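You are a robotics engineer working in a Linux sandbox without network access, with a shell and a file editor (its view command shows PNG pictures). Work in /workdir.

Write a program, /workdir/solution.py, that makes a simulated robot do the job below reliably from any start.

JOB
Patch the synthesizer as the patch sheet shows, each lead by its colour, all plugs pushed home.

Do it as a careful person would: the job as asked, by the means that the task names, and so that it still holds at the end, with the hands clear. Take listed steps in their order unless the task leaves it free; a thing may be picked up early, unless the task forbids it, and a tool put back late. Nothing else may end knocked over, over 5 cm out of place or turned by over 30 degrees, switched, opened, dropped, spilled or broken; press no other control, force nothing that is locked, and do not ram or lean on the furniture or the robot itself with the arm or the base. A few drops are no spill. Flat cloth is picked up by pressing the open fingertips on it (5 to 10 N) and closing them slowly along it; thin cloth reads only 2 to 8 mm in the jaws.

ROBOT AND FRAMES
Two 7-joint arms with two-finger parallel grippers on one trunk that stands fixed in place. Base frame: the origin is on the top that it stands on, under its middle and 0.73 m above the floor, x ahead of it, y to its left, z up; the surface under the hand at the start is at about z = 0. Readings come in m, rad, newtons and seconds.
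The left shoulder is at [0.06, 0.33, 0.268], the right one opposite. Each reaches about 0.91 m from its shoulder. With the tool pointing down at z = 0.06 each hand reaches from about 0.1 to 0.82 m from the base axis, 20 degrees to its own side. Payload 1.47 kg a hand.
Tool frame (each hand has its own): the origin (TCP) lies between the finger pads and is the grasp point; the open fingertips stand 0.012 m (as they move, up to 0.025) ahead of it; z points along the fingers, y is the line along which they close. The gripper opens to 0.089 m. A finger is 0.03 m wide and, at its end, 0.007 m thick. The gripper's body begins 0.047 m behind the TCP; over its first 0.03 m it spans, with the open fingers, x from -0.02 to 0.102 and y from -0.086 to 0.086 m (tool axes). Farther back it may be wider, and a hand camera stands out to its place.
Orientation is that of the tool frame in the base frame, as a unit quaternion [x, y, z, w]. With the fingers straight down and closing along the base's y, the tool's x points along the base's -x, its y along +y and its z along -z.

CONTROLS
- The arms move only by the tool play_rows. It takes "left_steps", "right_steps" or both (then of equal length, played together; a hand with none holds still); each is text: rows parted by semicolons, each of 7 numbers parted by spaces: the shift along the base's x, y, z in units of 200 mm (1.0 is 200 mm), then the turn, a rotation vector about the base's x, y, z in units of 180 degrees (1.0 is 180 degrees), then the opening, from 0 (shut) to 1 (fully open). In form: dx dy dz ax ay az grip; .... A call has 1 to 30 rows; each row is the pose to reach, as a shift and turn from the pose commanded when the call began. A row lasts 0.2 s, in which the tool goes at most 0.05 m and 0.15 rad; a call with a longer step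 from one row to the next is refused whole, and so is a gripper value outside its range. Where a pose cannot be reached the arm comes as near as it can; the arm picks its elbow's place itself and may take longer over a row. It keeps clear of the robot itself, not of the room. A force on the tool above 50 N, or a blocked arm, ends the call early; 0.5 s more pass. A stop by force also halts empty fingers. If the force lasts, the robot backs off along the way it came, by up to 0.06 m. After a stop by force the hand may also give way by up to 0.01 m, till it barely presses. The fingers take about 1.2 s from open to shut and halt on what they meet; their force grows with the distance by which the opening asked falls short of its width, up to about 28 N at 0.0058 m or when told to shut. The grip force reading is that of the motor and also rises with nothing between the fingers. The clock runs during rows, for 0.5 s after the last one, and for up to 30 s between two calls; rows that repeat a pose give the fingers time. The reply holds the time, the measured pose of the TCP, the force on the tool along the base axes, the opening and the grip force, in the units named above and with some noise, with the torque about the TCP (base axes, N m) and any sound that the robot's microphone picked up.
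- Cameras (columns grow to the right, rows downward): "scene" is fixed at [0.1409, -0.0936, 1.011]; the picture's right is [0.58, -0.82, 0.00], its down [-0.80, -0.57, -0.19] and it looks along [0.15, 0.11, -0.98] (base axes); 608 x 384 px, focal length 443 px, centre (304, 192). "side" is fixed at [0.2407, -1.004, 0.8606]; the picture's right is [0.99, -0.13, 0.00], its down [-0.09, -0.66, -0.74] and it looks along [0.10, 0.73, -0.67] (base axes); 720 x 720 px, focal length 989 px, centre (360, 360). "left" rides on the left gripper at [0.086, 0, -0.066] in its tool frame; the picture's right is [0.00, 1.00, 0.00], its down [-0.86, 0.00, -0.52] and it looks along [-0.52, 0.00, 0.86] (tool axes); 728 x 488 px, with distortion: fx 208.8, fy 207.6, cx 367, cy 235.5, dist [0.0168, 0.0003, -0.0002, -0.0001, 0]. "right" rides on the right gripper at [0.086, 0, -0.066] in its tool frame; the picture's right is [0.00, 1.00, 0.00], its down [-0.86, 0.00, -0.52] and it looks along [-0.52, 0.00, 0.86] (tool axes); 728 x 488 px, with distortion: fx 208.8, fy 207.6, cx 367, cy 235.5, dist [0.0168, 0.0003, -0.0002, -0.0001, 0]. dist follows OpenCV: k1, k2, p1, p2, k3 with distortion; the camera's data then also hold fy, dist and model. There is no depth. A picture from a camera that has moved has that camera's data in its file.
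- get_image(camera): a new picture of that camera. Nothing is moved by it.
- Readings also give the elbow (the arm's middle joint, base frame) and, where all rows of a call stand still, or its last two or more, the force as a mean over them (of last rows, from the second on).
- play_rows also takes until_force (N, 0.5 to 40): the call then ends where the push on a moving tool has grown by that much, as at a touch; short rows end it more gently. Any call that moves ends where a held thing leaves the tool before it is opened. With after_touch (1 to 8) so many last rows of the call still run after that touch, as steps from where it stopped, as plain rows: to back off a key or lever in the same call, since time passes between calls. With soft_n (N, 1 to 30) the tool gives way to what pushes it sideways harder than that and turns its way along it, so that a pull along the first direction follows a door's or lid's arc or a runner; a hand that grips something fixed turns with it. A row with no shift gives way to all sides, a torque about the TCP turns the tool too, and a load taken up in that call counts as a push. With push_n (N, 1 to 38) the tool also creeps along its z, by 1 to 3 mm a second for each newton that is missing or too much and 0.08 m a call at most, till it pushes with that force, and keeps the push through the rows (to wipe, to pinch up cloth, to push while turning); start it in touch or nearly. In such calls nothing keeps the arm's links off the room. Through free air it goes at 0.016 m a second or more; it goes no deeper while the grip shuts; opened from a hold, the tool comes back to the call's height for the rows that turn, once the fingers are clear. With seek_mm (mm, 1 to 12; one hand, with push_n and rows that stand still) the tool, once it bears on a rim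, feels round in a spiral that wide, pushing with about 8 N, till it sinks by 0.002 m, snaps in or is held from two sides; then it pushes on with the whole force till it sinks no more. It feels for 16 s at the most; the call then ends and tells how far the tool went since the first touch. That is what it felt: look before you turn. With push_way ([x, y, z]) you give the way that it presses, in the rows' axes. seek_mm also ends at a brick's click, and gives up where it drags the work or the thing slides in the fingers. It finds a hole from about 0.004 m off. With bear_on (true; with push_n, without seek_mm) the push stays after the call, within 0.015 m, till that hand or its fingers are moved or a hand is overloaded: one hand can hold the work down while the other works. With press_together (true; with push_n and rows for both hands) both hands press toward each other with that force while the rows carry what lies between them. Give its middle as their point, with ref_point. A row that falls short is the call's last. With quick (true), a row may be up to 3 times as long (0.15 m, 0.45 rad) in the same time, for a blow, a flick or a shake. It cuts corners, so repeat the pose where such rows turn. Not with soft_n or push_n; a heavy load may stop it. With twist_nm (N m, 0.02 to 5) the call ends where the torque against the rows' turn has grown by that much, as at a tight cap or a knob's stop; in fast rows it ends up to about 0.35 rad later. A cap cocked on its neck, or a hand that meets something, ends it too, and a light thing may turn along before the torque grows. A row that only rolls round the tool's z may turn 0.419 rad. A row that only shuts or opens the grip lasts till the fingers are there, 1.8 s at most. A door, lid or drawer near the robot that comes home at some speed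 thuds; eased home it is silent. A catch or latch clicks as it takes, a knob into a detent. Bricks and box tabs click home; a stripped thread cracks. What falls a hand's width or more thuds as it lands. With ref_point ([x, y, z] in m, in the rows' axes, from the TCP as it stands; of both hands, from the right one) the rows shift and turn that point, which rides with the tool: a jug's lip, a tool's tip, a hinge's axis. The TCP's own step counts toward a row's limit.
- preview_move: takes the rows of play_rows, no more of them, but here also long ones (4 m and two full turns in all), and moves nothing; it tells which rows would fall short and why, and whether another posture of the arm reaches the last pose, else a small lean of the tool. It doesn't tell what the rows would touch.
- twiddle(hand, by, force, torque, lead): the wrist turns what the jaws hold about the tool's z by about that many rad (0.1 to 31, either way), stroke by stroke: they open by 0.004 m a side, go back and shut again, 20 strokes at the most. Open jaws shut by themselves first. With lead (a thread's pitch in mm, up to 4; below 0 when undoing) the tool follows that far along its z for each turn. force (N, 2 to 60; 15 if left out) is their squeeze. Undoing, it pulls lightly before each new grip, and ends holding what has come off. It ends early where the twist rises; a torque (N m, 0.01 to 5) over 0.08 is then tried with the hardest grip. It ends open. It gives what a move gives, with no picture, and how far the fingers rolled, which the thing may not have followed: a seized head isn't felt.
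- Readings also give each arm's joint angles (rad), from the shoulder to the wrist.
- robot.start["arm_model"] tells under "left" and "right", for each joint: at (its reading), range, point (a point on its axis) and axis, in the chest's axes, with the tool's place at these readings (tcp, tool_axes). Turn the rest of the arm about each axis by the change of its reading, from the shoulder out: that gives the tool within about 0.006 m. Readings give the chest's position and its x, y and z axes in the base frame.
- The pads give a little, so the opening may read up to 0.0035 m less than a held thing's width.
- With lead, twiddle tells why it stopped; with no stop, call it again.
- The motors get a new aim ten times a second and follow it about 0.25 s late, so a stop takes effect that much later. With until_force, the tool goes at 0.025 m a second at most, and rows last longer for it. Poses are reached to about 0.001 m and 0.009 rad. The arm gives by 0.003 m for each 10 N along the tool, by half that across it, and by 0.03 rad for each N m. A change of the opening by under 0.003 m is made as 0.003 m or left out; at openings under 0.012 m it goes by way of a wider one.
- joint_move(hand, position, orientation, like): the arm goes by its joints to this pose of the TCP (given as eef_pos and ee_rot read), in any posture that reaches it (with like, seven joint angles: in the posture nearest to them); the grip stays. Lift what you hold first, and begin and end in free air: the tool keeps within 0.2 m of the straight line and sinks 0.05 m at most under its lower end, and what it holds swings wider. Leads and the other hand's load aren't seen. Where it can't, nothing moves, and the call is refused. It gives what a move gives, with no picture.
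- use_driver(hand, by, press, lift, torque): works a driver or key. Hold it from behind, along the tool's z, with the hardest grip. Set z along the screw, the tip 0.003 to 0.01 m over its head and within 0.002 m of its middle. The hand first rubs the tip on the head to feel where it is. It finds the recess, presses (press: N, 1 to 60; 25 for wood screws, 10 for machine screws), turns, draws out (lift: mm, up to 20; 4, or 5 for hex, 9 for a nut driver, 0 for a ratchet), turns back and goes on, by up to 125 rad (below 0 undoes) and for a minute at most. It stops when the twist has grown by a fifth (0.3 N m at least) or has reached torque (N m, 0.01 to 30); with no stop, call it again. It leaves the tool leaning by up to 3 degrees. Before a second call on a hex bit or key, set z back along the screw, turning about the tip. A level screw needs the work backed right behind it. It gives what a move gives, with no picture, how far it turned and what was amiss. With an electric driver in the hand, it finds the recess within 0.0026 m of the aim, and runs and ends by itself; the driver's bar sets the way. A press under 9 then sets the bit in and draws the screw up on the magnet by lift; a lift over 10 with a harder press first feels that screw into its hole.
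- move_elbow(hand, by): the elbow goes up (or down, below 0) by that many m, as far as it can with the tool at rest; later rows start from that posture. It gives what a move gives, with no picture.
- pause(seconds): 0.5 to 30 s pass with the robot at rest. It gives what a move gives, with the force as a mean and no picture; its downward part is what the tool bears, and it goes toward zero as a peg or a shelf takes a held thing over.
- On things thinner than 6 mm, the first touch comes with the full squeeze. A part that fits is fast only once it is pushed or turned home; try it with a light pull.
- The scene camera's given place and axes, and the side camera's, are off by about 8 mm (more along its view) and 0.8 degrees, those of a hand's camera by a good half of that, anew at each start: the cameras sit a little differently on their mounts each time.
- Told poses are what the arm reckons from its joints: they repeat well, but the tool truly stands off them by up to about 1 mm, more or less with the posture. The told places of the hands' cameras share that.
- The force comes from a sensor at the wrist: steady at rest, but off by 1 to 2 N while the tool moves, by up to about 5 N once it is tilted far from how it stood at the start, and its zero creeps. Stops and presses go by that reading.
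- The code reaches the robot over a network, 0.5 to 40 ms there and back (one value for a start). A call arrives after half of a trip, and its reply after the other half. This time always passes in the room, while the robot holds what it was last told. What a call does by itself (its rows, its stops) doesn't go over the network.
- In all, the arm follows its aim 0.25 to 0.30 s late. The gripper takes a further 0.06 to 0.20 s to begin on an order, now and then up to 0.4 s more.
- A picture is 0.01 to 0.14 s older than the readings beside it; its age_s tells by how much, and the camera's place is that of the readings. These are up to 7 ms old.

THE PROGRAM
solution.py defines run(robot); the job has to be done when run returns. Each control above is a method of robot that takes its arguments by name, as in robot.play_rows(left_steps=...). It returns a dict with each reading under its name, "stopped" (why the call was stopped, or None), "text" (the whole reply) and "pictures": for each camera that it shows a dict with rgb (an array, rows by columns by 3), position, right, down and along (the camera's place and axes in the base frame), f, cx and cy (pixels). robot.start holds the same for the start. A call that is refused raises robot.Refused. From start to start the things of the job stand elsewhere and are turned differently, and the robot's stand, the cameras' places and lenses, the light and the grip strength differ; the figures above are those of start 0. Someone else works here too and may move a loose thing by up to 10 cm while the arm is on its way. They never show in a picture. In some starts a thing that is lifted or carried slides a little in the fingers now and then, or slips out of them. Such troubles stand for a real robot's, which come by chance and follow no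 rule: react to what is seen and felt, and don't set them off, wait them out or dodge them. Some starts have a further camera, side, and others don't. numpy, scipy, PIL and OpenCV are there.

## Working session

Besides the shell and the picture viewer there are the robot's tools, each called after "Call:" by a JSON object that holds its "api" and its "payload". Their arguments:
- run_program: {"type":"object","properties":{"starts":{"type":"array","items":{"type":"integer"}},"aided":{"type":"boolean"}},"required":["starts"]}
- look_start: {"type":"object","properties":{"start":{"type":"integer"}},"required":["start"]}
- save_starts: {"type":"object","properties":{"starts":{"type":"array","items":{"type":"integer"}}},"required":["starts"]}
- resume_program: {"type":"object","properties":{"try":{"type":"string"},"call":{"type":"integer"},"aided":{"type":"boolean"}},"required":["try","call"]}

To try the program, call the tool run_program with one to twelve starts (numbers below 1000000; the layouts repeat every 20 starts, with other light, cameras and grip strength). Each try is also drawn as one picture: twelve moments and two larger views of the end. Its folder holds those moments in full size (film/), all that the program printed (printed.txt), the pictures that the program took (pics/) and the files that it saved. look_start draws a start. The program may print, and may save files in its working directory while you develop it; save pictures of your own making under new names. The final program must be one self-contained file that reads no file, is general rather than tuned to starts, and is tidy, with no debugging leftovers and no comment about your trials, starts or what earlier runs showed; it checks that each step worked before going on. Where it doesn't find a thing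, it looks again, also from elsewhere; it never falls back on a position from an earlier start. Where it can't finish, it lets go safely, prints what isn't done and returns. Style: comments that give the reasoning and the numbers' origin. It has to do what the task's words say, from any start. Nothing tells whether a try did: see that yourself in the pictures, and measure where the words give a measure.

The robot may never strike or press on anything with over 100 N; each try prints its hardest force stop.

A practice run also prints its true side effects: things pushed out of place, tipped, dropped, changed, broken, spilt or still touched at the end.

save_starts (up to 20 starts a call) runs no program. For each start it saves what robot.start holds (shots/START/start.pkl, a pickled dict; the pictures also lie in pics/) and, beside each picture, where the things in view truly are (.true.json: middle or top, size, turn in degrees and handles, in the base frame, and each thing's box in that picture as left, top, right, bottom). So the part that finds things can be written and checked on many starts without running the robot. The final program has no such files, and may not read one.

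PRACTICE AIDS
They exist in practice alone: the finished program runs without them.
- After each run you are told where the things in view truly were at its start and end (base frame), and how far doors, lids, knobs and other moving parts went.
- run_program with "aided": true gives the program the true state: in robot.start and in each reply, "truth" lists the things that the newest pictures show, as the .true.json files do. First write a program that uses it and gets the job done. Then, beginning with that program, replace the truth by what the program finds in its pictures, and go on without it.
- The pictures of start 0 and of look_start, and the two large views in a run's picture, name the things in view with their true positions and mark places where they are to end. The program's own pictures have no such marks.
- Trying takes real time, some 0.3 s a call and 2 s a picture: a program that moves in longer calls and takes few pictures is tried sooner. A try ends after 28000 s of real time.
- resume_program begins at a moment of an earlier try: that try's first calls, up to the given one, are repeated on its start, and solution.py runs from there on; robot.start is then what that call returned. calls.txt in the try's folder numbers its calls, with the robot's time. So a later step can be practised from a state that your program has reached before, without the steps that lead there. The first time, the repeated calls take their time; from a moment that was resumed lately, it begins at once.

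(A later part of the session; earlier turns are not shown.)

```bash
cd /workdir && cat src/a_head.py && cat src/b_see.py
```

```text
"""Patch a desktop synthesizer as its patch sheet shows.

The hand cameras find the panel, calibrate themselves on its jack rings and read the sheet.
Each plug is then taken by its barrel with the hand leaning over its cord, so that it can be
stood upright over the jack with the hand still clear of the panel. A plug that lies too near
the case for that grip is first laid down in a freer place. Over the jack both cameras measure
how the plug sits in the fingers; then it is pushed in until it snaps home.

Lengths are in metres, forces in newtons, and angles in degrees except for the joints'.
"""
import contextlib
import functools
import itertools
from collections import namedtuple

import cv2
import numpy as np
from scipy.optimize import least_squares
from scipy.spatial.transform import Rotation

X, Y, Z = np.eye(3)
RANDOM = np.random.default_rng(0)
DOWN = np.diag([-1.0, 1.0, -1.0])  # the tool's axes with the fingers straight down

# The things, as measured in rectified pictures. The synthesizer's frame has its origin on the
# bench under the middle of the case, with x away from the robot and y to the left.
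BOARD_Z, PANEL_Z = 0.009, 0.0665
BOARD = ((-0.160, -0.370, -0.1), (0.160, 0.370, BOARD_Z))
BOARD_TO_WALL = 0.13  # the bench runs on so far past the board's left end
CASE = ((-0.098, -0.164, -0.1), (0.098, 0.164, PANEL_Z))
CHEEKS = (((-0.098, 0.150, -0.1), (0.098, 0.164, 0.070)),
          ((-0.098, -0.164, -0.1), (0.098, -0.150, 0.070)))
KNOBS = ((0.036, -0.137, 0.0), (0.060, 0.137, 0.081))
ROWS = {"OUT": -0.006, "IN": -0.061}
JACKS = {(row, column): np.array([x, 0.125 - 0.05 * column, PANEL_Z])
         for row, x in ROWS.items() for column in range(6)}
RING = (0.0040, 0.0086)  # inner and outer radius of the bright ring round a jack

# The sheet leans back by 60 degrees and draws the six modules in the panel's own order.
SHEET_WIDTH, SHEET_LENGTH, SHEET_LEAN = 0.42, 0.304, 60
SHEET_PITCH, SHEET_ROWS, SHEET_HEADER = 0.0645, {"OUT": 0.1746, "IN": 0.124}, 0.254

# A plug, along its axis from the middle of its coloured barrel toward the tip.
TAIL, SHOULDER, COLLAR, TIP = -0.0305, -0.0165, 0.0185, 0.0485
BARREL_RADIUS, PIN_RADIUS = 0.0075, 0.0032
HOME_Z = PANEL_Z + COLLAR  # the barrel's middle once the collar is down on the jack
# Most cords of seated plugs arch up to 0.17 m, but between two plugs a loop can stand 0.28 m high.
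OVER_PLUGS, OVER_CORDS, OVER_LOOPS = 0.125, 0.195, 0.285
# How far apart a lead's two tails may be taken: its 0.42 m, less the bends round the fingers.
LEASH = 0.32
TUG = 3.5  # over the force reading's noise in motion, and a third of what drags the synthesizer

# Each lead's hue with its tolerance, and the saturation that tells it from the most similar
# things near by (the wall and the board's rim for yellow, the bench mat for green). In the
# hand's shadow the light is warmer, which takes green down to a hue of about 104.
COLOURS = {"red": (358, 14, 0.47), "yellow": (49, 11, 0.54),
           "green": (126, 31, 0.42), "blue": (226, 24, 0.40)}

Plug = namedtuple("Plug", "centre axis")  # the barrel's middle, and the way the tip points
Pose = namedtuple("Pose", "at axes")      # a frame's origin and its axes as columns

# A hand camera's nominal place in its tool frame (right, down and along as columns).
CAMERA = Pose(np.array([0.086, 0, -0.066]),
              np.array([[0, 1, 0], [-0.856, 0, -0.517], [-0.517, 0, 0.856]]).T)


class Trouble(Exception):
    """A step did not work; the caller may look again and retry."""


def unit(v):
    return v / np.linalg.norm(v, axis=-1, keepdims=True)


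def turn(axis, degrees):
    return Rotation.from_rotvec(np.radians(degrees) * unit(np.asarray(axis, float))).as_matrix()


def angle_between(a, b):
    return np.degrees(np.arccos(np.clip(np.sum(unit(a) * unit(b), axis=-1), -1, 1)))


def turn_between(a, b):
    """The rotation vector (rad) that takes the axes a to the axes b."""
    return Rotation.from_matrix(b @ a.T).as_rotvec()


def to_world(frame, points):
    return np.asarray(points) @ frame.axes.T + frame.at


def to_frame(frame, points):
    return (np.asarray(points) - frame.at) @ frame.axes


def box_corners(box):
    return np.array(list(itertools.product(*zip(*box))))


def box_distance(points, box):
    low, high = np.array(box)
    beyond = np.maximum(low - points, points - high)
    return np.linalg.norm(np.maximum(beyond, 0), axis=-1) + np.minimum(beyond.max(axis=-1), 0)


def segment_distance(points, a, b):
    share = np.clip((points - a) @ (b - a) / np.sum((b - a) ** 2), 0, 1)
    return np.linalg.norm(points - a - share[..., None] * (b - a), axis=-1)


def plug_points(plug, start=TAIL, end=TIP):
    return plug.centre + np.linspace(start, end, 10)[:, None] * plug.axis


def gripper_boxes(opening):
    """The gripper's outline in the tool frame, measured in side views; the fingertips first."""
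    w = opening / 2
    finger = [((-0.0155, w, 0.012), (0.0155, w + 0.007, 0.025)),
              ((-0.0155, w, -0.018), (0.0155, w + 0.0135, 0.012)),
              ((-0.012, w, -0.030), (0.012, w + 0.022, -0.018)),
              ((-0.012, w, -0.038), (0.012, w + 0.036, -0.030)),
              ((-0.012, w, -0.075), (0.012, w + 0.050, -0.038))]
    boxes = []
    for (x0, y0, z0), (x1, y1, z1) in finger:
        boxes += [((x0, y0, z0), (x1, y1, z1)), ((x0, -y1, z0), (x1, -y0, z1))]
    return boxes + [((-0.026, -0.040, -0.075), (0.026, 0.040, -0.050)),   # palm
                    ((-0.038, -0.052, -0.158), (0.038, 0.052, -0.075)),   # body
                    ((-0.038, -0.038, -0.200), (0.038, 0.038, -0.158)),   # flange
                    ((-0.057, -0.017, -0.122), (-0.035, 0.017, -0.084)),  # box on the body
                    ((0.035, -0.013, -0.130), (0.085, 0.013, -0.090)),    # camera bracket
                    ((0.076, -0.013, -0.100), (0.108, 0.013, -0.068))]    # camera


# ---------------------------------------------------------------------------------- seeing

class Camera:
    """What has been learnt about a hand's camera."""

    def __init__(self):
        self.mount = np.zeros(6)  # shift and turn (rad) from its told place, in its own axes
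        self.gains = np.ones(3)   # white balance


class View:
    """A hand camera's picture, with the geometry that is needed to measure in it."""

    def __init__(self, picture, camera, grippers):
        """grippers: the pose and the opening of each hand, which may hide things."""
        self.picture, self.camera, self.grippers = picture, camera, grippers
        self.rgb = picture["rgb"].astype(np.float32)
        self.grey = self.rgb.mean(axis=2)
        self.height, self.width = self.grey.shape
        self.focal = np.array([picture["f"], picture["fy"]])
        self.middle = np.array([picture["cx"], picture["cy"]])
        self.masks = {}
        self.place(camera.mount)
        self.covered = self.gripper_mask()

    def place(self, mount):
        told = np.column_stack([self.picture[k] for k in ("right", "down", "along")])
        self.at = self.picture["position"] + told @ mount[:3]
        self.axes = told @ Rotation.from_rotvec(mount[3:]).as_matrix()

    def project(self, points):
        """Pixel and depth of each point."""
        local = to_frame(self, points)
        depth = local[..., 2]
        x, y = (np.clip(local[..., i] / np.maximum(depth, 1e-3), -8, 8) for i in (0, 1))
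        k1, k2, p1, p2, k3 = self.picture["dist"]
        r2 = x * x + y * y
        radial = 1 + r2 * (k1 + r2 * (k2 + r2 * k3))
        bent = np.stack([x * radial + 2 * p1 * x * y + p2 * (r2 + 2 * x * x),
                         y * radial + 2 * p2 * x * y + p1 * (r2 + 2 * y * y)], axis=-1)
        return self.middle + self.focal * bent, depth

    def rays(self, pixels):
        scaled = ((np.asarray(pixels) - self.middle) / self.focal).reshape(-1, 1, 2)
        flat = cv2.undistortPoints(scaled, np.eye(3), np.asarray(self.picture["dist"]))[:, 0]
        return unit(np.column_stack([flat, np.ones(len(flat))])) @ self.axes.T

    def lookup(self, image, points, outside=0):
        """The image's value at the pixel nearest to each point."""
        pixels, depth = self.project(points)
        u, v = np.moveaxis(np.rint(pixels).astype(int), -1, 0)
        inside = (depth > 0.02) & (u >= 0) & (u < self.width) & (v >= 0) & (v < self.height)
        values = image[np.where(inside, v, 0), np.where(inside, u, 0)]
        return np.where(inside if image.ndim == 2 else inside[..., None], values, outside)

    def rectify(self, image, frame, xs, ys, z):
        """The image as it falls on a level plane: rows along the frame's x, columns along y."""
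        grid = np.stack(np.broadcast_arrays(xs[:, None], ys[None], z), axis=-1)
        pixels = self.project(to_world(frame, grid))[0].astype(np.float32)
        return cv2.remap(image, pixels[..., 0], pixels[..., 1], cv2.INTER_LINEAR)

    def gripper_mask(self):
        mask = np.zeros(self.grey.shape, np.uint8)
        mask[390:] = 1  # the camera's own gripper body fills the last rows
        for pose, opening in self.grippers:
            for box in gripper_boxes(opening):
                pixels, depth = self.project(to_world(pose, box_corners(box)))
                if depth.min() > 0.03:
                    cv2.fillConvexPoly(mask, cv2.convexHull(np.rint(pixels).astype(np.int32)), 1)
        return cv2.dilate(mask, np.ones((5, 5), np.uint8)) > 0

    def shows(self, points):
        return ~self.lookup(self.covered, points, True)

    def mask(self, colour):
        """How much of each pixel has a lead's colour, from 0 to 1."""
        if colour not in self.masks:
            rgb = cv2.GaussianBlur(self.rgb * self.camera.gains.astype(np.float32), (0, 0), 0.6)
            hue, saturation, value = cv2.split(cv2.cvtColor(rgb, cv2.COLOR_RGB2HSV))
            saturation *= value / (value + 6)  # grain alone gives dark pixels a colour
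            for name, (own, tolerance, least) in COLOURS.items():
                off = np.abs((hue - own + 180) % 360 - 180)
                self.masks[name] = (np.clip((tolerance - off) / 6 + 0.5, 0, 1)
                                    * np.clip((saturation - least) / 0.2 + 0.5, 0, 1))
        return self.masks[colour]


def balance_white(view, synth):
    """The board is a neutral grey, and the median passes over what lies on it."""
    spots = np.array([(x, y, BOARD_Z) for x in np.arange(-0.145, 0.15, 0.005)
                      for y in np.arange(-0.35, 0.35, 0.005) if x < -0.125 or abs(y) > 0.24])
    spots = to_world(synth, spots)
    spots = spots[view.shows(spots)]
    if len(spots) < 100:
        raise Trouble("too little of the board is in view")
    grey = np.median(view.lookup(view.rgb, spots), axis=0)
    view.camera.gains = grey.mean() / grey


def ring_scores(image, step):
    """Normalised correlation of a rectified picture with a jack's ring."""
    reach = int(0.0115 / step)
    r = np.hypot(*np.mgrid[-reach:reach + 1, -reach:reach + 1]) * step
    window = (r < 0.0115).astype(np.float32)
    window /= window.sum()
    ring = np.clip(np.minimum(r - RING[0], RING[1] - r) / 0.001 + 0.5, 0, 1)
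    ring -= np.sum(ring * window)
    ring /= np.sqrt(np.sum(ring ** 2 * window))
    spread = cv2.filter2D(image ** 2, -1, window) - cv2.filter2D(image, -1, window) ** 2
    # The floor under the spread keeps the grain on a plain surface from scoring.
    return cv2.filter2D(image, -1, ring * window) / np.sqrt(np.maximum(spread, 0) + 9)


def find_panel(view, jacks):
    """Search the whole picture for these jacks' rings: the mean score, and the frame."""
    step = 0.0015
    xs, ys = np.arange(0.0, 0.7, step), np.arange(-0.5, 0.5, step)
    flat = view.rectify(view.grey, Pose(np.zeros(3), np.eye(3)), xs, ys, PANEL_Z)
    # The blur and widening allow for a camera that is not yet calibrated.
    scores = cv2.dilate(np.maximum(ring_scores(flat, step), 0), np.ones((3, 3), np.uint8))
    scores = cv2.GaussianBlur(scores, (0, 0), 0.7)
    best = (0.0, None)
    for yaw in np.arange(-45, 46, 1.5):
        axes = turn(Z, yaw)
        shifts = [np.rint((axes @ JACKS[jack])[:2] / step).astype(int) for jack in jacks]
        total = sum(np.roll(scores, -shift, axis=(0, 1)) for shift in shifts) / len(jacks)
        i, j = np.unravel_index(total.argmax(), total.shape)
        if total[i, j] > best[0]:
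            best = (total[i, j], Pose(np.array([xs[i], ys[j], 0.0]), axes))
    return best


def find_rings(view, synth, jacks, reach):
    """The pixels at the middle of those jacks' rings that show clearly near their places."""
    step, found = 0.0005, {}
    border = int(0.012 / step)
    span = np.arange(-reach - border * step, reach + border * step, step)
    for jack in jacks:
        x, y, z = JACKS[jack]
        rim = [(x + dx, y + dy, z) for dx in (-0.008, 0.008) for dy in (-0.008, 0.008)]
        if not view.shows(to_world(synth, rim)).all():
            continue
        scores = ring_scores(view.rectify(view.grey, synth, x + span, y + span, z), step)
        inner = scores[border:-border, border:-border]
        i, j = np.unravel_index(inner.argmax(), inner.shape)
        if inner[i, j] > 0.72 and 0 < i < len(inner) - 1 and 0 < j < len(inner) - 1:
            fine = [0.5 * (a - c) / (a - 2 * b + c)
                    for a, b, c in (inner[i - 1:i + 2, j], inner[i, j - 1:j + 2])]
            dx, dy = span[[i + border, j + border]] + step * np.array(fine)
            found[jack] = view.project(to_world(synth, (x + dx, y + dy, z)))[0]
    return found


def fit_panel(sightings, synth, cameras=()):
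    """Fit the synthesizer's frame, and these cameras' mounts, to (view, rings) pairs."""
    # The cameras sit about 4 mm and half a degree off their told places.
    expected = np.array([0.004] * 3 + [0.008] * 3)

    def apply(values):
        for camera, mount in zip(cameras, values[3:].reshape(-1, 6)):
            camera.mount = mount * expected
        for view, _ in sightings:
            if view.camera in cameras:
                view.place(view.camera.mount)
        return Pose(synth.at + 0.001 * np.array([*values[:2], 0]), turn(Z, values[2]) @ synth.axes)

    def misses(values):
        frame = apply(values)
        pixels = [view.project(to_world(frame, [JACKS[jack] for jack in rings]))[0]
                  - list(rings.values()) for view, rings in sightings if rings]
        return np.concatenate([np.concatenate(pixels).ravel() / 0.5, values[3:]])

    first = np.concatenate([np.zeros(3)] + [camera.mount / expected for camera in cameras])
    fit = least_squares(misses, first, loss="soft_l1")
    return apply(fit.x), 0.5 * np.median(np.abs(fit.fun))


def sheet_points(across, up):
    """Points on the paper in the sheet's frame, which lies at the middle of its lower edge."""
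    across, up = np.broadcast_arrays(across, up)
    lean = np.radians(SHEET_LEAN)
    return np.stack([up * np.cos(lean), across, up * np.sin(lean)], axis=-1)


def read_sheet(view, synth):
    """The sheet's frame and, for each colour, the two jacks that the sheet draws in it."""
    across = np.array([(2.5 - column) * SHEET_PITCH for _, column in JACKS])
    up = np.array([SHEET_ROWS[row] for row, _ in JACKS])
    rgb = view.rgb * view.camera.gains.astype(np.float32)
    darkest = cv2.GaussianBlur(rgb.min(axis=2), (0, 0), 1.2)
    ink = 1 - darkest / (cv2.dilate(darkest, np.ones((25, 25), np.uint8)) + 1)
    ink[view.covered] = 0

    def inked(places, axes, dy, dup):
        return view.lookup(ink, places[:, None] + sheet_points(across + dy, up + dup) @ axes.T)

    def search(middle, yaws, reach, step):
        """Every jack is drawn as a dot with bare paper beside it, below the header strip."""
        span = np.arange(-reach, reach + step / 2, step)
        places = middle + np.array(list(itertools.product(span, span, [0])))
        best = (-np.inf, None, None)
        for yaw in yaws:
            axes = turn(Z, yaw)
            dots = sum(inked(places, axes, dy, dup) for dy, dup in
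                       ((0.004, 0), (-0.004, 0), (0, 0.004), (0, -0.004))) / 4
            paper = sum(inked(places, axes, dy, dup) for dy, dup in
                        ((0.017, 0), (-0.017, 0), (0.006, -0.014), (-0.006, -0.014))) / 4
            header = inked(places, axes, 0.026, SHEET_HEADER - up)
            scores = np.minimum(dots - paper, 0.5).mean(axis=1) + 0.2 * header.mean(axis=1)
            if scores.max() > best[0]:
                best = (scores.max(), places[scores.argmax()], yaw)
        return best[1:]

    # The sheet stands somewhere behind the board.
    place, yaw = search(to_world(synth, 0.24 * X), range(-24, 25, 4), 0.16, 0.005)
    place, yaw = search(place, yaw + np.arange(-3, 4), 0.008, 0.001)
    sheet = Pose(place, turn(Z, yaw))

    disc = np.array([(dy, dup) for dy in np.linspace(-0.006, 0.006, 7)
                     for dup in np.linspace(-0.005, 0.005, 7)])
    spots = to_world(sheet, sheet_points(across[:, None] + disc[:, 0], up[:, None] + disc[:, 1]))
    if not view.shows(spots).all():
        raise Trouble("part of the sheet is hidden")
    patch = {}
    for colour in COLOURS:
        filled = view.lookup(view.mask(colour), spots).mean(axis=1)
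        patch[colour] = [jack for jack, share in zip(JACKS, filled) if share > 0.55]
        if sorted(row for row, _ in patch[colour]) != ["IN", "OUT"]:
            raise Trouble(f"the sheet's {colour} lead is not clear")
    return sheet, patch


def plug_outline(eye, rays, centres, axes):
    """For each plug and ray: how far the ray passes outside the plug's coloured part, and
    where along the plug it passes."""
    offsets = centres - eye
    cos = axes @ rays.T
    sin = np.sqrt(np.maximum(1 - cos ** 2, 1e-4))
    across = np.abs(np.cross(axes, offsets) @ rays.T) / sin
    along = (cos * (offsets @ rays.T) - np.sum(offsets * axes, axis=1)[:, None]) / sin ** 2

    def cylinder(start, end, radius):
        cap = np.sqrt(np.maximum(radius ** 2 - across ** 2, 0)) * np.abs(cos)
        return np.maximum(across - radius, np.maximum(start - along, along - end) * sin - cap)

    sleeve = np.interp(along, (TAIL, SHOULDER), (0.0028, 0.0043))
    coloured = np.minimum(cylinder(SHOULDER, -SHOULDER, BARREL_RADIUS),
                          cylinder(TAIL - 0.004, SHOULDER, sleeve))
    metal = np.minimum(cylinder(-SHOULDER, COLLAR, 0.006), cylinder(COLLAR, TIP, PIN_RADIUS))
    return np.where(cos < 0, np.maximum(coloured, -metal), coloured), along


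def behind_case(synth, eye, points):
    """Whether the synthesizer stands between the eye and each point."""
    start = to_frame(synth, eye)
    way = to_frame(synth, points) - start
    case = np.array(CASE) + [[-0.003, -0.003, 0], [0.003, 0.003, 0.005]]  # with cheeks and doubt
    ends = (case[:, None] - start) / np.where(way == 0, 1e-9, way)
    enter, leave = ends.min(axis=0).max(axis=-1), ends.max(axis=0).min(axis=-1)
    return (enter < leave) & (enter < 1) & (leave > 0)


class Evidence:
    """The pixels of one view round a point, to compare with the outline of a plug."""

    def __init__(self, view, colour, synth, centre):
        self.eye = view.at
        self.range = np.linalg.norm(centre - view.at)
        pixels = view.project(centre + box_corners(((-0.03,) * 3, (0.03,) * 3)))[0]
        low = np.maximum(pixels.min(axis=0).astype(int), 0)
        high = np.minimum(pixels.max(axis=0).astype(int), (view.width, view.height))
        stride = 2 if self.range < 0.14 else 1
        u, v = (a.ravel() for a in np.meshgrid(*map(np.arange, low, high, (stride, stride))))
        self.pixel = self.range / view.focal[0]
        self.rays = view.rays(np.column_stack([u, v])) if len(u) else np.zeros((0, 3))
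        self.seen = view.mask(colour)[v, u]
        # Where something else may be in front, the lack of colour tells nothing.
        others = sum(view.mask(other)[v, u] for other in COLOURS if other != colour)
        self.hidden = (view.covered[v, u] | (others > 0.3)
                       | behind_case(synth, view.at, view.at + self.rays * (self.range - 0.01)))
        self.keep(np.linalg.norm(np.cross(self.rays, centre - view.at), axis=1) < 0.038)

    def keep(self, chosen):
        self.rays, self.seen, self.hidden = self.rays[chosen], self.seen[chosen], self.hidden[chosen]

    def outline(self, plug):
        return (a[0] for a in plug_outline(self.eye, self.rays, plug.centre[None], plug.axis[None]))

    def misses(self, outside, blur):
        """The colour that the outline predicts, less the colour seen."""
        miss = 0.5 - 0.5 * np.tanh(outside / blur) - self.seen
        return np.where(self.hidden, np.minimum(miss, 0), miss)

    def match(self, plug):
        """The share of the plug in plain view, and how well the colour fills just that outline."""
        outside, along = self.outline(plug)
        inside = outside < -0.6 * self.pixel
        border = (outside > self.pixel) & (outside < self.pixel + 0.004) & (along > TAIL)
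        plain = inside & (~self.hidden | (self.seen > 0.5))
        if plain.sum() < 8 or not border.any():
            return 0.0, 0.0
        return plain.sum() / inside.sum(), self.seen[plain].mean() - self.seen[border].mean()


def fit_plug(views, colour, synth, plug):
    """Refine a plug's pose on its outline in the views. Gives the pose and each view's match."""
    first = plug
    # One view cannot tell depth, so there the plug keeps its height and its slope.
    stiffness = np.array([1, 1, 1 if len(views) > 1 else 400])
    for blur in (0.0022, 0.0):
        evidence = [Evidence(view, colour, synth, plug.centre) for view in views]
        for item in evidence:
            outside, along = item.outline(plug)
            item.keep((outside < 0.005 + 2 * blur) & (along > TAIL))
        base, sideways = plug, np.linalg.svd(plug.axis[None])[2][1:]

        def moved(values):
            return Plug(base.centre + 0.001 * values[:3],
                        unit(base.axis + 0.05 * values[3:5] @ sideways))

        def misses(values):
            trial = moved(values)
            # A threshold makes an outline a little too wide or narrow: one value for each view.
            parts = [item.misses(next(item.outline(trial)) + 0.5 * item.pixel * bias,
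                                 max(blur, item.pixel)) for item, bias in zip(evidence, values[5:])]
            return np.concatenate(parts + [0.3 * values[5:],
                                           25 * stiffness * (trial.centre - first.centre),
                                           0.7 * stiffness * (trial.axis - first.axis)])

        plug = moved(least_squares(misses, np.zeros(5 + len(views)), loss="soft_l1", f_scale=0.3,
                                   ftol=1e-4, max_nfev=25).x)
    return plug, np.array([Evidence(view, colour, synth, plug.centre).match(plug) for view in views])


def is_plug(matches, views_needed=2):
    """Whether enough views show the plug plainly, and none that could see it speaks against it."""
    plain = matches[matches[:, 0] > 0.35, 1]
    return len(plain) >= views_needed and plain.min() > 0.42 and plain.mean() > 0.58


def guess_plug(views, colour, synth, point):
    """The pose near a point whose outline best fills the colour, from all directions."""
    count = np.arange(160)
    z, spin = 1 - (count + 0.5) / 80, count * np.pi * (3 - np.sqrt(5))  # an even spiral
    ways = np.column_stack([np.sqrt(1 - z * z) * np.cos(spin), np.sqrt(1 - z * z) * np.sin(spin), z])
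    axes = np.tile(ways, (5, 1))
    centres = point + axes * np.repeat(np.linspace(-0.010, 0.010, 5), len(ways))[:, None]
    costs = np.zeros(len(axes))
    for view in views:
        item = Evidence(view, colour, synth, point)
        item.keep(slice(None, None, len(item.rays) // 700 + 1))
        if len(item.rays):
            outside = plug_outline(item.eye, item.rays, centres, axes)[0]
            costs += np.mean(item.misses(outside, 0.002) ** 2, axis=1)
    return Plug(centres[costs.argmin()], axes[costs.argmin()])


def find_plugs(views, colour, synth, wanted):
    """The plugs of a colour that two or more views agree on, at the places that wanted allows."""
    # A barrel is three times as thick as its cord: it lies where every view shows thick colour.
    thickness = []
    for view in views:
        solid = cv2.morphologyEx((view.mask(colour) > 0.5).astype(np.uint8), cv2.MORPH_CLOSE,
                                 np.ones((3, 3), np.uint8))
        thickness.append(cv2.distanceTransform(solid, cv2.DIST_L2, 5))
    candidates = []
    for view, thick in zip(views, thickness):
        smooth = cv2.GaussianBlur(thick, (0, 0), 1.5)
        v, u = np.nonzero((smooth == cv2.dilate(smooth, np.ones((11, 11), np.uint8))) & (thick > 2.5))
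        for ray in view.rays(np.column_stack([u, v])) if len(u) else ():
            points = view.at + ray * np.arange(0.08, 0.6, 0.002)[:, None]
            points = points[wanted(points)]
            radii = np.array([other.lookup(image, points) * other.project(points)[1] / other.focal[0]
                              for other, image in zip(views, thickness)])
            score = np.sort(np.where(radii < 0.013, np.minimum(radii, BARREL_RADIUS), 0), axis=0)
            if len(points) and score[-2].max() > 0.004:
                best = (score[-2] + 0.5 * score.sum(axis=0)).argmax()
                candidates.append((score[-2, best], points[best]))
    found, tried = [], []
    for _, point in sorted(candidates, key=lambda candidate: -candidate[0]):
        if len(tried) == 10 or any(np.linalg.norm(point - other) < 0.012 for other in tried):
            continue
        tried.append(point)
        plug, matches = fit_plug(views, colour, synth, guess_plug(views, colour, synth, point))
        if is_plug(matches) and wanted(plug.centre[None])[0]:
            found.append((np.sum(matches[:, 0] * matches[:, 1]), plug))
    plugs = []
    for _, plug in sorted(found, key=lambda entry: -entry[0]):
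        # Lines of sight to two different plugs also cross: a blob can serve only one plug.
        sights = [(view.at, view.at + unit(plug.centre - view.at)) for view in views]
        if not any(segment_distance(plug_points(other, SHOULDER, COLLAR), *sight).min() < 0.006
                   for other in plugs for sight in sights):
            plugs.append(plug)
    return plugs
```

```bash
cd /workdir && cat src/c_move.py | head -330
```

```text
# ---------------------------------------------------------------------------------- moving

@functools.lru_cache(maxsize=None)
def gripper_points(opening):
    """Points over the gripper's outline; the first 16 are the corners of the fingertips."""
    boxes = gripper_boxes(opening)
    points = [box_corners(box) for box in boxes[:2]]
    for box in boxes[2:]:
        ticks = [np.linspace(a, b, int(np.ceil((b - a) / 0.02)) + 1) for a, b in zip(*box)]
        grid = np.array(list(itertools.product(*ticks)))
        points.append(grid[box_distance(grid, box) > -1e-6])
    return np.concatenate(points)


def stack(poses):
    return Pose(np.array([pose.at for pose in poses]), np.array([pose.axes for pose in poses]))


def carry_points(tools, points):
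    """Points given in the tool frame, for each of a stack of tool poses."""
    return tools.at[:, None] + points @ tools.axes.transpose(0, 2, 1)


def gaps(a, b):
    """The distance from each point of a to each point of b."""
    return np.linalg.norm(a[..., None, :] - b[..., None, :, :], axis=-1)


def blend(a, b, pivot=np.zeros(3)):
    """Poses after a and up to b, 25 mm or 0.15 rad apart; the tool's point pivot goes straight."""
    start, end, spin = to_world(a, pivot), to_world(b, pivot), turn_between(a.axes, b.axes)
    count = int(max(np.linalg.norm(end - start) / 0.025, np.linalg.norm(spin) / 0.15)) + 1
    poses = []
    for share in np.arange(1, count + 1) / count:
        axes = Rotation.from_rotvec(spin * share).as_matrix() @ a.axes
        poses.append(Pose(start + share * (end - start) - axes @ pivot, axes))
    return poses


def through(marks):
    return [pose for a, b in zip(marks, marks[1:]) for pose in blend(a, b)]


def raised(pose, by):
    return Pose(pose.at + by * Z, pose.axes)


def shortfall(value, wanted):
    """0 where the value is as large as wanted, rising to 1 where it is nothing."""
    return np.maximum(1 - value / wanted, 0)


def heard(reading, sound):
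    return any("heard" in line and sound in line for line in reading["text"].splitlines())


class Scene:
    """Where things are, and how much room they leave."""

    def __init__(self):
        self.synth = self.sheet = None
        self.seated = {}  # jack: colour
        self.loose = {}   # colour: plugs last seen lying about
        self.failed_grips = []  # where the fingertips were in the grips that came to nothing
        self.wall = 0.42  # its y; until the board is found, as near as the shoulder allows

    def jack(self, jack):
        return to_world(self.synth, JACKS[jack])

    def ground(self, points, margin=0):
        """The height of the highest surface within a margin of each point's plumb line."""
        local = to_frame(self.synth, points)[..., :2]
        height = np.zeros(local.shape[:-1])
        for low, high in (BOARD, CASE, *CHEEKS):
            height[np.all((local + margin > low[:2]) & (local - margin < high[:2]), axis=-1)] = high[2]
        return height

    def room(self, points):
        """Each point's distance from the bench, the board, the synthesizer and the sheet."""
        if self.synth is None:
            return points[..., 2] - 0.2  # until it is seen, keep well over the work
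        local = to_frame(self.synth, points)
        room = functools.reduce(np.minimum, (box_distance(local, box) for box in
                                             (BOARD, CASE, KNOBS, *CHEEKS)), points[..., 2])
        # Until the sheet is read, all the room behind the board may be taken by it.
        sheet = self.sheet or Pose(to_world(self.synth, 0.16 * X), self.synth.axes)
        paper = Pose(sheet.at, sheet.axes @ turn(Y, -SHEET_LEAN))
        half = SHEET_WIDTH / 2 if self.sheet else 0.5
        return np.minimum(room, box_distance(to_frame(paper, points),
                                             ((0, -half, -0.2), (SHEET_LENGTH, half, 0))))

    def side_room(self, points):
        """Distance from the wall at the bench's left end, which steps back into a doorway level
        with the shoulder, and from a bound past the bench's open right end."""
        return np.min([box_distance(points, ((0.075, self.wall, -1), (2, 2, 2))),
                       self.wall + 0.07 - points[..., 1], points[..., 1] + 0.63], axis=0)

    @property
    def ceiling(self):
        """The height over all cords."""
        looped = len(set(self.seated.values())) < len(self.seated)
        return OVER_LOOPS if looped else OVER_CORDS

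    def cord_room(self, points):
        """Distance from the space that the cords of seated plugs arch through."""
        if not self.seated:
            return np.full(points.shape[:-1], np.inf)
        local = to_frame(self.synth, points)
        wide = ((-0.2, -0.33, 0), (0.2, 0.33, OVER_CORDS - 0.015))
        tall = ((-0.15, -0.2, 0), (0.13, 0.2, self.ceiling - 0.015))
        return np.minimum(box_distance(local, wide), box_distance(local, tall))

    def plug_obstacles(self, but=None):
        """Points along the plugs that stand or lie about."""
        plugs = [Plug(self.jack(jack) + (HOME_Z - PANEL_Z) * Z, -Z) for jack in self.seated]
        plugs += [plug for plugs in self.loose.values() for plug in plugs if plug is not but]
        return np.concatenate([np.zeros((0, 3))] + [plug_points(plug) for plug in plugs])

    def cord_stems(self):
        """Points along the seated plugs' cords, which rise straight for some 4 cm."""
        return np.array([self.jack(jack) + height * Z for jack in self.seated
                         for height in np.arange(0.055, 0.095, 0.008)]).reshape(-1, 3)

    def hand_room(self, tools, opening, but=None):
        """The least room round the gripper at each tool pose; its tips may touch the ground."""
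        points = carry_points(tools, gripper_points(opening))
        room = self.room(points[:, 16:]).min(axis=1)
        if self.synth is None:
            return room
        plugs = gripper_distances(tools, opening, self.plug_obstacles(but)) - BARREL_RADIUS
        return np.minimum(room, plugs.min(axis=1, initial=np.inf))


def gripper_distances(tools, opening, points):
    """The distance of each point from the gripper, at each tool pose."""
    local = (points - tools.at[:, None]) @ tools.axes
    return functools.reduce(np.minimum, (box_distance(local, box) for box in gripper_boxes(opening)))


class Arm:
    """An arm's kinematics, for many postures at once. The third joint is the spare one."""

    SIX, SEVEN = [0, 1, 3, 4, 5, 6], list(range(7))  # the joints without and with the spare one
    BENDS = np.linspace(-0.9, 0.9, 7)  # farther bends bring the shoulder near a singular posture
    # Balls round the upper arm, the elbow and its bulges, the forearm, the wrist and the hand.
    RADII = np.array([0.06, 0.06, 0.055, 0.055, 0.055, 0.055, 0.05, 0.05, 0.05, 0.065, 0.05,
                      0.055, 0.065, 0.04, 0.03])
    WRIST, FLANGE, PALM = 9, 11, 12  # their places among the balls
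    BASE_RADIUS = 0.065

    def __init__(self, start, name):
        model = start["arm_model"][name]
        chest = Pose(np.array(start["chest position"]), np.array(start["chest axes"]).T)
        self.told = np.array(model["at"])
        self.low, self.high = np.array(model["range"]).T
        self.high[3] = 3.04  # folded farther, the elbow brings the arm too near itself
        self.points = to_world(chest, model["point"])
        self.ways = unit(np.array(model["axis"]) @ chest.axes.T)
        self.tool = Pose(to_world(chest, model["tcp"]), Rotation.from_matrix(
            chest.axes @ np.array(model["tool_axes"]).T).as_matrix())
        self.crosses = np.array([np.cross(np.eye(3), way) for way in self.ways])
        self.side = 1 if name == "left" else -1

    def forward(self, joints):
        """The tool poses, and a point on each joint's axis and its direction."""
        angles = (np.atleast_2d(joints) - self.told)[..., None, None]
        turns = (np.eye(3) + np.sin(angles) * self.crosses
                 + (1 - np.cos(angles)) * (self.crosses @ self.crosses))
        axes, shift = np.tile(np.eye(3), (len(turns), 1, 1)), np.zeros((len(turns), 3))
        points, ways = np.empty((2, len(turns), 7, 3))
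        for i in range(7):
            points[:, i], ways[:, i] = axes @ self.points[i] + shift, axes @ self.ways[i]
            axes = axes @ turns[:, i]
            shift = points[:, i] - axes @ self.points[i]
        return Pose(axes @ self.tool.at + shift, axes @ self.tool.axes), points, ways

    def tool_at(self, joints):
        return Pose(*(part[0] for part in self.forward(joints)[0]))

    def jacobian(self, tools, points, ways, free=SIX):
        # Turns are weighted by 0.3 m, about the distance from the wrist to the fingertips.
        columns = np.concatenate([np.cross(ways, tools.at[:, None] - points), 0.3 * ways], axis=2)
        return columns[:, free].transpose(0, 2, 1)

    def solve(self, goals, joints, free=SIX):
        """The postures that reach the goals, from these seeds; NaN where none is found."""
        joints = np.array(joints, float)
        for _ in range(20):
            tools, points, ways = self.forward(joints)
            x, z = tools.axes[..., 0], tools.axes[..., 2]
            roll = np.arctan2(np.sum(z * np.cross(x, goals.axes[..., 0]), axis=1),
                              np.sum(x * goals.axes[..., 0], axis=1))
            spin = np.cross(z, goals.axes[..., 2]) + z * roll[:, None]
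            error = np.concatenate([goals.at - tools.at, 0.3 * spin], axis=1)
            there = np.abs(error).max(axis=1) < 1e-4
            if there.all():
                break
            jacobian = self.jacobian(tools, points, ways, free)
            across = jacobian.transpose(0, 2, 1)
            damped = across @ jacobian + 2e-5 * np.eye(len(free))
            step = np.linalg.solve(damped, across @ error[..., None])[..., 0]
            joints[:, free] += step / np.maximum(1, np.abs(step[:, :-1]).max(axis=1) / 0.4)[:, None]
        joints[~there] = np.nan
        return joints

    def bent(self, joints, bends):
        """Seeds for a posture's tool pose at other bends."""
        seeds = np.tile(joints, (len(bends), 1))
        seeds[:, 0] += seeds[:, 2] - bends
        seeds[:, 2] = bends
        return seeds

    def postures(self, goals):
        """For each goal, the elbow-up posture at each bend."""
        goals = Pose(*(np.repeat(part, len(self.BENDS), axis=0) for part in goals))
        wrist = goals.at - 0.247 * goals.axes[..., 2] - self.points[0]
        seeds = np.tile([0, 0.1, 0, 2.2, 0, 1.0, 0], (len(wrist), 1))
        seeds[:, 2] = np.resize(self.BENDS, len(wrist))
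        seeds[:, 0] = np.arctan2(wrist[:, 1], wrist[:, 0]) * self.ways[0, 2] - seeds[:, 2]
        joints = self.solve(goals, seeds)
        joints[:, [4, 6]] = (joints[:, [4, 6]] + np.pi) % (2 * np.pi) - np.pi
        return joints.reshape(-1, len(self.BENDS), 7)

    def balls(self, tools, points, ways):
        elbow, hinge, wrist = points[:, 3], ways[:, 3], points[:, 4]
        forearm = ways[:, 4] * np.sign(np.sum(ways[:, 4] * (wrist - elbow), axis=1))[:, None]
        arm = [(points[:, 1] + elbow) / 2, elbow, elbow + 0.065 * hinge, elbow - 0.065 * hinge,
               wrist - 0.26 * forearm + 0.05 * hinge,
               *(wrist - length * forearm for length in (0.26, 0.19, 0.13, 0.07, 0))]
        hand = carry_points(tools, np.array([(0, 0, -0.22), (0, 0, -0.15), (0, 0, -0.07),
                                             (0, 0, -0.005), (0.09, 0, -0.09)]))
        return np.concatenate([np.stack(arm, axis=1), hand], axis=1)

    def base(self, tools, points, ways):
        """Balls round the shoulder's two bulges and its pedestal."""
        shoulder, hinge = points[:, 1], ways[:, 1]
        return np.stack([shoulder + 0.06 * hinge, shoulder - 0.06 * hinge,
                         shoulder - 0.11 * Z, shoulder - 0.2 * Z], axis=1)


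class Hand:
    """Plans and makes one arm's moves. Long moves go by the joints, in short hops that have been
    checked, since the robot's own choice of elbow takes no heed of the room."""

    PARKED = np.array([0, -0.45, 0, 1.95, 0, 0.7, -2.3])  # at its own side, over the other's way

    def __init__(self, job, name):
        self.job, self.name, self.scene = job, name, job.scene
        self.arm, self.camera = Arm(job.reading, name), Camera()
        self.side = self.arm.side
        self.asked = self.width  # the opening last asked for
        self.held = None         # the plug in the fingers, in the tool frame
        self.span = 0.0          # the opening that was read on that plug
        self.parked, self.other = self.PARKED, None

    def read(self, what):
        return np.array(self.job.reading[f"{self.name}_{what}"])

    @property
    def pose(self):
        return Pose(self.read("eef_pos"), Rotation.from_quat(self.read("ee_rot")).as_matrix())

    @property
    def joints(self):
        return self.read("joint angles")

    @property
    def width(self):
        return float(self.read("gripper_width"))

    @property
    def opening(self):
        return round(self.width, 3)

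    @property
    def outline(self):
        """Points over the gripper and the plug that it holds, in the tool frame."""
        held = [] if self.held is None else [plug_points(self.held)]
        return np.concatenate([gripper_points(self.opening), *held])

    def margins(self, joints, other=None):
        """For each posture, what is left of each thing that the arm needs, as a share of plenty.

        other: the other arm's posture for each, if it will not stand as it does now.
        """
        state = self.arm.forward(joints)
        beside = self.other.arm.forward(self.other.joints if other is None else other)
        balls, radii = self.arm.balls(*state), Arm.RADII
        apart = gaps(balls, self.other.arm.balls(*beside)) - radii[:, None] - radii
        apart[:, Arm.PALM:, Arm.PALM:] = np.inf  # the grippers' outlines are checked instead
        bases = np.minimum(*(gaps(balls[:, Arm.WRIST:], base).min(axis=2) for base in
                             (self.arm.base(*state), self.other.arm.base(*beside))))
        wall = self.scene.side_room(balls) - radii
        work = (self.scene.room(balls) - radii)[:, :Arm.FLANGE]
        mast = np.linalg.norm(balls[..., :2], axis=-1) - radii
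        slack = np.minimum(joints - self.arm.low, self.arm.high - joints)
        agility = np.linalg.svd(self.arm.jacobian(*state), compute_uv=False)
        needs = ((wall, 0.008, 0.04), (work, 0.01, 0.05), (mast, 0.05, 0.09),
                 (bases - radii[Arm.WRIST:] - Arm.BASE_RADIUS, 0.005, 0.04),
                 (apart.min(axis=2), 0.015, 0.055), (slack, 0.03, 0.2), (agility, 0.015, 0.06))
        return np.column_stack([(value.min(axis=1) - least) / (plenty - least)
                                for value, least, plenty in needs])

    def costs(self, joints, other=None, start=None):
        """How awkward each posture is; infinite where it is not allowed.

        From a start that is itself too tight, the arm may pass through others that are as tight.
        """
        shape, joints = joints.shape[:-1], joints.reshape(-1, 7)
        valid = np.isfinite(joints).all(axis=1)
        joints = np.where(valid[:, None], joints, self.PARKED)
        margins = self.margins(joints, other)
        least = 0 if start is None else np.minimum(self.margins(start[None], other) - 0.25, 0)
        costs = 2 * np.sum(shortfall(margins, 1) ** 2, axis=1) + 0.3 * np.abs(joints[:, 2])
        return np.where(valid & (margins > least).all(axis=1), costs, np.inf).reshape(shape)

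    def best_postures(self, goals, other=None):
        joints = self.arm.postures(goals)
        costs = self.costs(joints, other if other is None or len(other) == 1
                           else np.repeat(other, len(Arm.BENDS), axis=0))
        return joints[np.arange(len(joints)), costs.argmin(axis=1)], costs.min(axis=1)

    def route(self, poses, start, other=None):
        """The easiest unbroken run of postures from start through the poses, and its cost."""
        seeds, layers = self.arm.bent(start, Arm.BENDS), []
        for pose in poses:
            layers.append(self.arm.solve(pose, seeds))
            seeds = np.where(np.isfinite(layers[-1]), layers[-1], seeds)
        costs = self.costs(np.array(layers), other, start)
        costs[:-1] /= len(poses)  # the last posture counts as much as all on the way
```

```bash
cd /workdir && cat src/c_move.py | tail -n +331
```

```text
        before, totals, choices = start[None], np.zeros(1), []
        for layer, cost in zip(layers, costs):
            jump = np.nan_to_num(np.abs(layer[:, None] - before).max(axis=2), nan=9)
            options = totals + np.where(jump < 0.7, 0.5 * jump ** 2, np.inf)
            choices.append(options.argmin(axis=1))
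            before, totals = layer, options.min(axis=1) + cost
        lane, path = totals.argmin(), []
        for layer, choice in zip(layers[::-1], choices[::-1]):
            path.append(layer[lane])
            lane = choice[lane]
        return np.array(path[::-1]), totals.min()

    def swing(self, start, end):
        """Postures straight between two, if they keep the hand clear of everything."""
        path = np.linspace(start, end, int(np.abs(end - start).max() / 0.1) + 2)[1:]
        tools = self.arm.forward(path)[0]
        cords = self.scene.cord_room(carry_points(tools, self.outline))
        apart = gripper_distances(tools, self.opening, to_world(self.other.pose, self.other.outline))
        clear = ((cords.min(axis=1) > 0) & (apart.min(axis=1) > 0.02)
                 & (self.scene.hand_room(tools, self.opening) > 0.02))
        # Leaving a tight place is allowed, but not coming into another.
        if clear.argmax() < 4 and clear[clear.argmax():].all():
            return path if np.isfinite(self.costs(path, start=start)).all() else None
        return None

    def way_to(self, goal, tries=0):
        """Postures that lead to a goal: straight, by the parking place, or by random stops."""
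        path = self.swing(self.joints, goal)
        if path is not None:
            return path
        stops = [self.parked, self.parked * (1, 1, 1, 1, 1, 1, 0)]
        for share in np.linspace(0.1, 0.7, tries):
            stray = RANDOM.normal(0, 0.25, 7) + RANDOM.normal(0, 0.3) * np.array([-1, 0, 1, 0, 0, 0, 0])
            stops.append(self.joints + share * (goal - self.joints) + stray)
        reached = [self.joints[None]]
        for stop in stops:
            nearest = np.argmin([np.abs(path[-1] - stop)[:6].max() for path in reached])
            for path in (reached[i] for i in sorted({0, nearest})):
                leg = self.swing(path[-1], stop)
                if leg is not None:
                    reached.append(np.concatenate([path, leg]))
                    rest = self.swing(stop, goal)
                    if rest is not None:
                        return np.concatenate([reached[-1][1:], rest])
                    break
        return None

    def follow(self, path, stray=0.008):
        """Go through a run of postures, in hops from which the run strays but little."""
        path = np.vstack([self.joints, path])
        places = self.arm.forward(path)[0].at
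        done = 0
        while done < len(path) - 1:
            hop = done + 1
            while hop < len(path) - 1 and np.abs(path[hop + 1] - path[done]).max() < 0.9:
                straight = np.linspace(path[done], path[hop + 1], 30)
                strays = places[done:hop + 2, None] - self.arm.forward(straight)[0].at
                if (np.linalg.norm(strays, axis=2).min(axis=1).max() > stray
                        or np.isinf(self.costs(straight[2::3], start=path[done])).any()):
                    break
                hop += 1
            self.hop(self.arm.tool_at(path[hop]), path[hop])
            done = hop

    def hop(self, pose, joints):
        self.job.call("joint_move", hand=self.name, position=pose.at.tolist(),
                      orientation=Rotation.from_matrix(pose.axes).as_quat().tolist(),
                      like=joints.tolist())
        self.check()

    def travel(self, goal):
        """Take the hand up from where it is and over to a posture."""
        self.rise()
        path = self.way_to(goal)
        if path is None:
            self.other.park()
            path = self.way_to(goal, 100)
        if path is None:
            raise Trouble(f"the {self.name} arm has no clear way")
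        self.follow(path)

    def choose_parking(self):
        """Where the wall is near, the parked arm has to keep its elbow in."""
        joints, cost = self.best_postures(self.arm.forward(self.PARKED)[0], self.PARKED[None])
        if np.isfinite(cost[0]):
            self.parked = joints[0]

    @property
    def is_parked(self):
        return np.abs(self.joints - self.parked).max() < 0.2

    def park(self):
        if self.is_parked:
            return
        self.rise()
        for _ in range(3):
            path = self.way_to(self.parked, 150)
            if path is not None:
                self.follow(path)
                return
            # There is more room higher up and toward the parking place.
            way = unit(unit(self.arm.tool_at(self.parked).at - self.pose.at) + Z)
            self.glide(Pose(self.pose.at + 0.05 * way, self.pose.axes))
        raise Trouble(f"the {self.name} arm has no clear way back")

    def headroom(self, pose):
        """How far the hand has to go up from a pose to be over the cords."""
        return self.scene.ceiling - to_world(pose, self.outline)[:, 2].min()

    def rise(self):
        """Take the hand up over the cords. One that runs round a finger catches on the pad's
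        upper edge, so at a tug the hand steps aside, each time another way, and tries again."""
        start = self.pose
        for bearing in (0, 180, 90, 270, 45, 225, 135, 315):
            by = self.headroom(self.pose)
            if by < 0.012:
                return
            poses = blend(self.pose, raised(self.pose, by))
            path, cost = self.route(poses, self.joints)
            if np.isfinite(cost) and self.scene.cord_room(to_world(self.pose, self.outline)).min() > 0:
                self.follow(path)
                return
            if self.creep(poses, 3):
                return
            print(f"The {self.name} hand is held back on its way up.")
            step = 0.05 * turn(Z, bearing) @ unit(start.axes[:, 0] * (1, 1, 0) + 1e-6)
            self.slide(Pose(np.append((start.at + step)[:2], self.pose.at[2]), start.axes), touch=3)
        raise Trouble(f"the {self.name} hand cannot get free of a cord")

    def glide(self, goal, pivot=np.zeros(3)):
        """A straight move that is too long to leave the elbow to the robot."""
        path, cost = self.route(blend(self.pose, goal, pivot), self.joints)
        if not np.isfinite(cost):
            raise Trouble(f"the {self.name} arm has no room for a straight move")
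        self.follow(path, 0.002)

    def creep(self, poses, touch=TUG, back=3, step=0.01):
        """Go slowly through the poses, and tell whether that was done without a push or tug of
        touch (N). After one, the hand goes back along its way by so many poses."""
        path, cost = self.route(poses, self.joints)
        trail, force = [self.pose, *poses], self.read("wrist_force")
        for first in range(0, len(poses), 4):
            last = min(first + 4, len(poses))
            if (self.slide(*poses[first:last], step=step, touch=touch)
                    or np.linalg.norm(self.read("wrist_force") - force) > touch + 2
                    or np.linalg.norm(self.pose.at - trail[last].at) > 0.012):
                near = min(range(first, last + 1),
                           key=lambda i: np.linalg.norm(trail[i].at - self.pose.at))
                if back:
                    self.creep(trail[:max(near, 1)][::-1][:back], 8, 0)
                return False
            # The robot has picked the elbow's place; swing it back to the planned one.
            if np.isfinite(cost) and np.abs(self.joints - path[last - 1]).max() > 0.25:
                self.bend_to(path[last - 1, 2])
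        return True

    def bend_to(self, bend):
        """Swing the elbow round, with the tool at rest."""
        path = self.arm.solve(self.pose, self.arm.bent(self.joints, np.linspace(self.joints[2], bend, 8)))
        if np.isfinite(self.costs(path, start=self.joints)).all():
            self.follow(path[1:], 0.003)

    def mind_wall(self, goals):
        """In rows the robot turns its joints as little as it can, wherever that takes the elbow.
        If it would be toward the wall, first swing the elbow to where it will stay clear."""
        bends = np.append(self.joints[2], Arm.BENDS)
        runs = [self.arm.solve(self.pose, self.arm.bent(self.joints, bends))]
        for pose in through([self.pose, *goals]):
            runs.append(self.arm.solve(pose, runs[-1], Arm.SEVEN))
        balls = self.arm.balls(*self.arm.forward(np.concatenate(runs[1:])))
        room = (self.scene.side_room(balls) - Arm.RADII).reshape(len(runs) - 1, len(bends), -1)
        room = np.nan_to_num(room.min(axis=(0, 2)), nan=-1)
        if -1 < room[0] < 0.01:
            merits = np.minimum(room, 0.025) - 0.01 * np.abs(bends - bends[0])
            merits[np.isinf(self.costs(runs[0], start=self.joints))] = -np.inf
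            if merits.argmax() > 0:
                self.bend_to(bends[merits.argmax()])

    def slide(self, *goals, step=0.01, touch=None):
        """Short straight moves. With touch (N) they end at that push, and tell whether they did."""
        if np.linalg.norm(goals[-1].at - self.pose.at) > 0.02:
            self.mind_wall(goals)
        now, rows = self.pose, [np.zeros(6)]
        for goal in goals:
            row = np.concatenate([goal.at - now.at, turn_between(now.axes, goal.axes)])
            shift, spin = np.linalg.norm((row - rows[-1]).reshape(2, 3), axis=1)
            count = min(int(max(shift / step, spin / 0.08)) + 1, 29 // len(goals))
            rows += list(np.linspace(rows[-1], row, count + 1)[1:])
        rows = np.array(rows[1:] + rows[-1:])  # the last row lets the arm settle
        self.play(rows / np.repeat([0.2, np.pi], 3), **({"until_force": touch} if touch else {}))
        return self.check(touch)

    def feel_down(self, by, step=0.002, touch=3):
        """Go down until something is touched, and tell whether it was. As a stop takes 0.25 s to
        act, steps of 2 mm keep the push on something hard under 20 N."""
        count = int(by / (25 * step)) + 1
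        return any(self.slide(raised(self.pose, -by / count), step=step, touch=touch)
                   for _ in range(count))

    def grip(self, opening):
        self.asked, self.held = opening, None
        self.play([np.zeros(6)] * 2)

    def close_on(self, plug, thin=False):
        """Grip a plug by its 15 mm barrel, or by its pin or sleeve, which are about 6 mm thin."""
        self.grip(0)
        if not (0.003 if thin else 0.012) < self.width < 0.018:
            raise Trouble(f"the {self.name} hand did not close on the plug")
        self.held, self.span = in_tool(self.pose, plug), self.width

    def press(self, force, rows, **options):
        """Push straight down; tells whether a plug was heard to snap home."""
        self.play([np.zeros(6)] * rows, push_n=force, push_way=[0, 0, -1], **options)
        return heard(self.job.reading, "snap")

    def play(self, rows, **options):
        grip = min(self.asked / 0.089, 1.0)
        text = "; ".join(" ".join(f"{value:.5f}" for value in (*row, grip)) for row in rows)
        self.job.call("play_rows", **{f"{self.name}_steps": text}, **options)

    def check(self, touch=None):
        """Whether the last move ended at the touch asked for; any other stop is trouble."""
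        stopped = self.job.reading["stopped"]
        if self.held is not None and self.width < self.span - 0.003:
            raise Trouble("the plug slipped out of the grip")
        if stopped and not (touch is True or touch and "as was asked" in stopped):
            raise Trouble(f"the {self.name} arm was stopped: {stopped}")
        return bool(stopped)

    def look(self):
        picture = self.job.robot.get_image(camera=self.name)["pictures"][self.name]
        return View(picture, self.camera, [(hand.pose, hand.width) for hand in (self, self.other)])

    def look_at(self, target, distance, dislike):
        """Take the empty hand where its camera sees the target, and take a picture.

        dislike gives a cost for each direction from the target to the camera.
        """
        self.rise()
        ways = np.array([turn(Z, bearing) @ turn(Y, -height) @ X for height in range(25, 90, 10)
                         for bearing in range(0, 360, 15 if height < 60 else 30)])
        eyes = np.concatenate([target + ways * distance * more for more in (1, 1.2, 1.4)])
        eye_costs = np.tile(dislike(ways), 3) + np.repeat([0, 0.4, 0.8], len(ways))
        eye_costs += 5 * behind_case(self.scene.synth, target + 0.008 * Z, eyes)
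        tilts = list(itertools.product(range(-30, 91, 30), (-30, -15, 0, 15), (-30, 0, 30)))
        turns = np.array([turn(Z, self.side * yaw) @ turn(Y, pitch) @ turn(X, roll) @ DOWN
                          for yaw, pitch, roll in tilts])
        # The camera's picture is clear of the fingers above its middle row.
        local = (target - eyes)[:, None, None] @ turns @ CAMERA.axes
        right, down = (local[..., 0, i] / np.maximum(local[..., 0, 2], 1e-3) for i in (0, 1))
        costs = (eye_costs[:, None] + 0.3 * right ** 2 + (down + 0.3) ** 2
                 + 0.2 * (1 + turns[:, 2, 2]))
        places = eyes[:, None] - turns @ CAMERA.at
        lowest = places[..., 2] + (turns[:, 2] @ gripper_points(self.opening).T).min(axis=1)
        cords = self.scene.cord_room(places + 0.025 * turns[..., 2])
        costs[(np.abs(right) > 1) | (down < -0.75) | (down > -0.08) | (lowest < 0.19)
              | (cords < 0.015)] = np.inf
        order = np.argsort(costs, axis=None)[:np.isfinite(costs).sum()]
        for batch in np.array_split(order[:900], 6):
            i, j = np.unravel_index(batch, costs.shape)
            joints, awkward = self.best_postures(Pose(places[i, j], turns[j]))
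            totals = costs[i, j] + awkward + 0.15 * np.abs(joints - self.joints).max(axis=1)
            for k in np.argsort(totals)[:12]:
                path = self.way_to(joints[k]) if np.isfinite(totals[k]) else None
                if path is not None:
                    self.follow(path)
                    return self.look()
        if not self.is_parked:
            self.park()
            return self.look_at(target, distance, dislike)
        raise Trouble(f"the {self.name} hand finds no place to look from")
```

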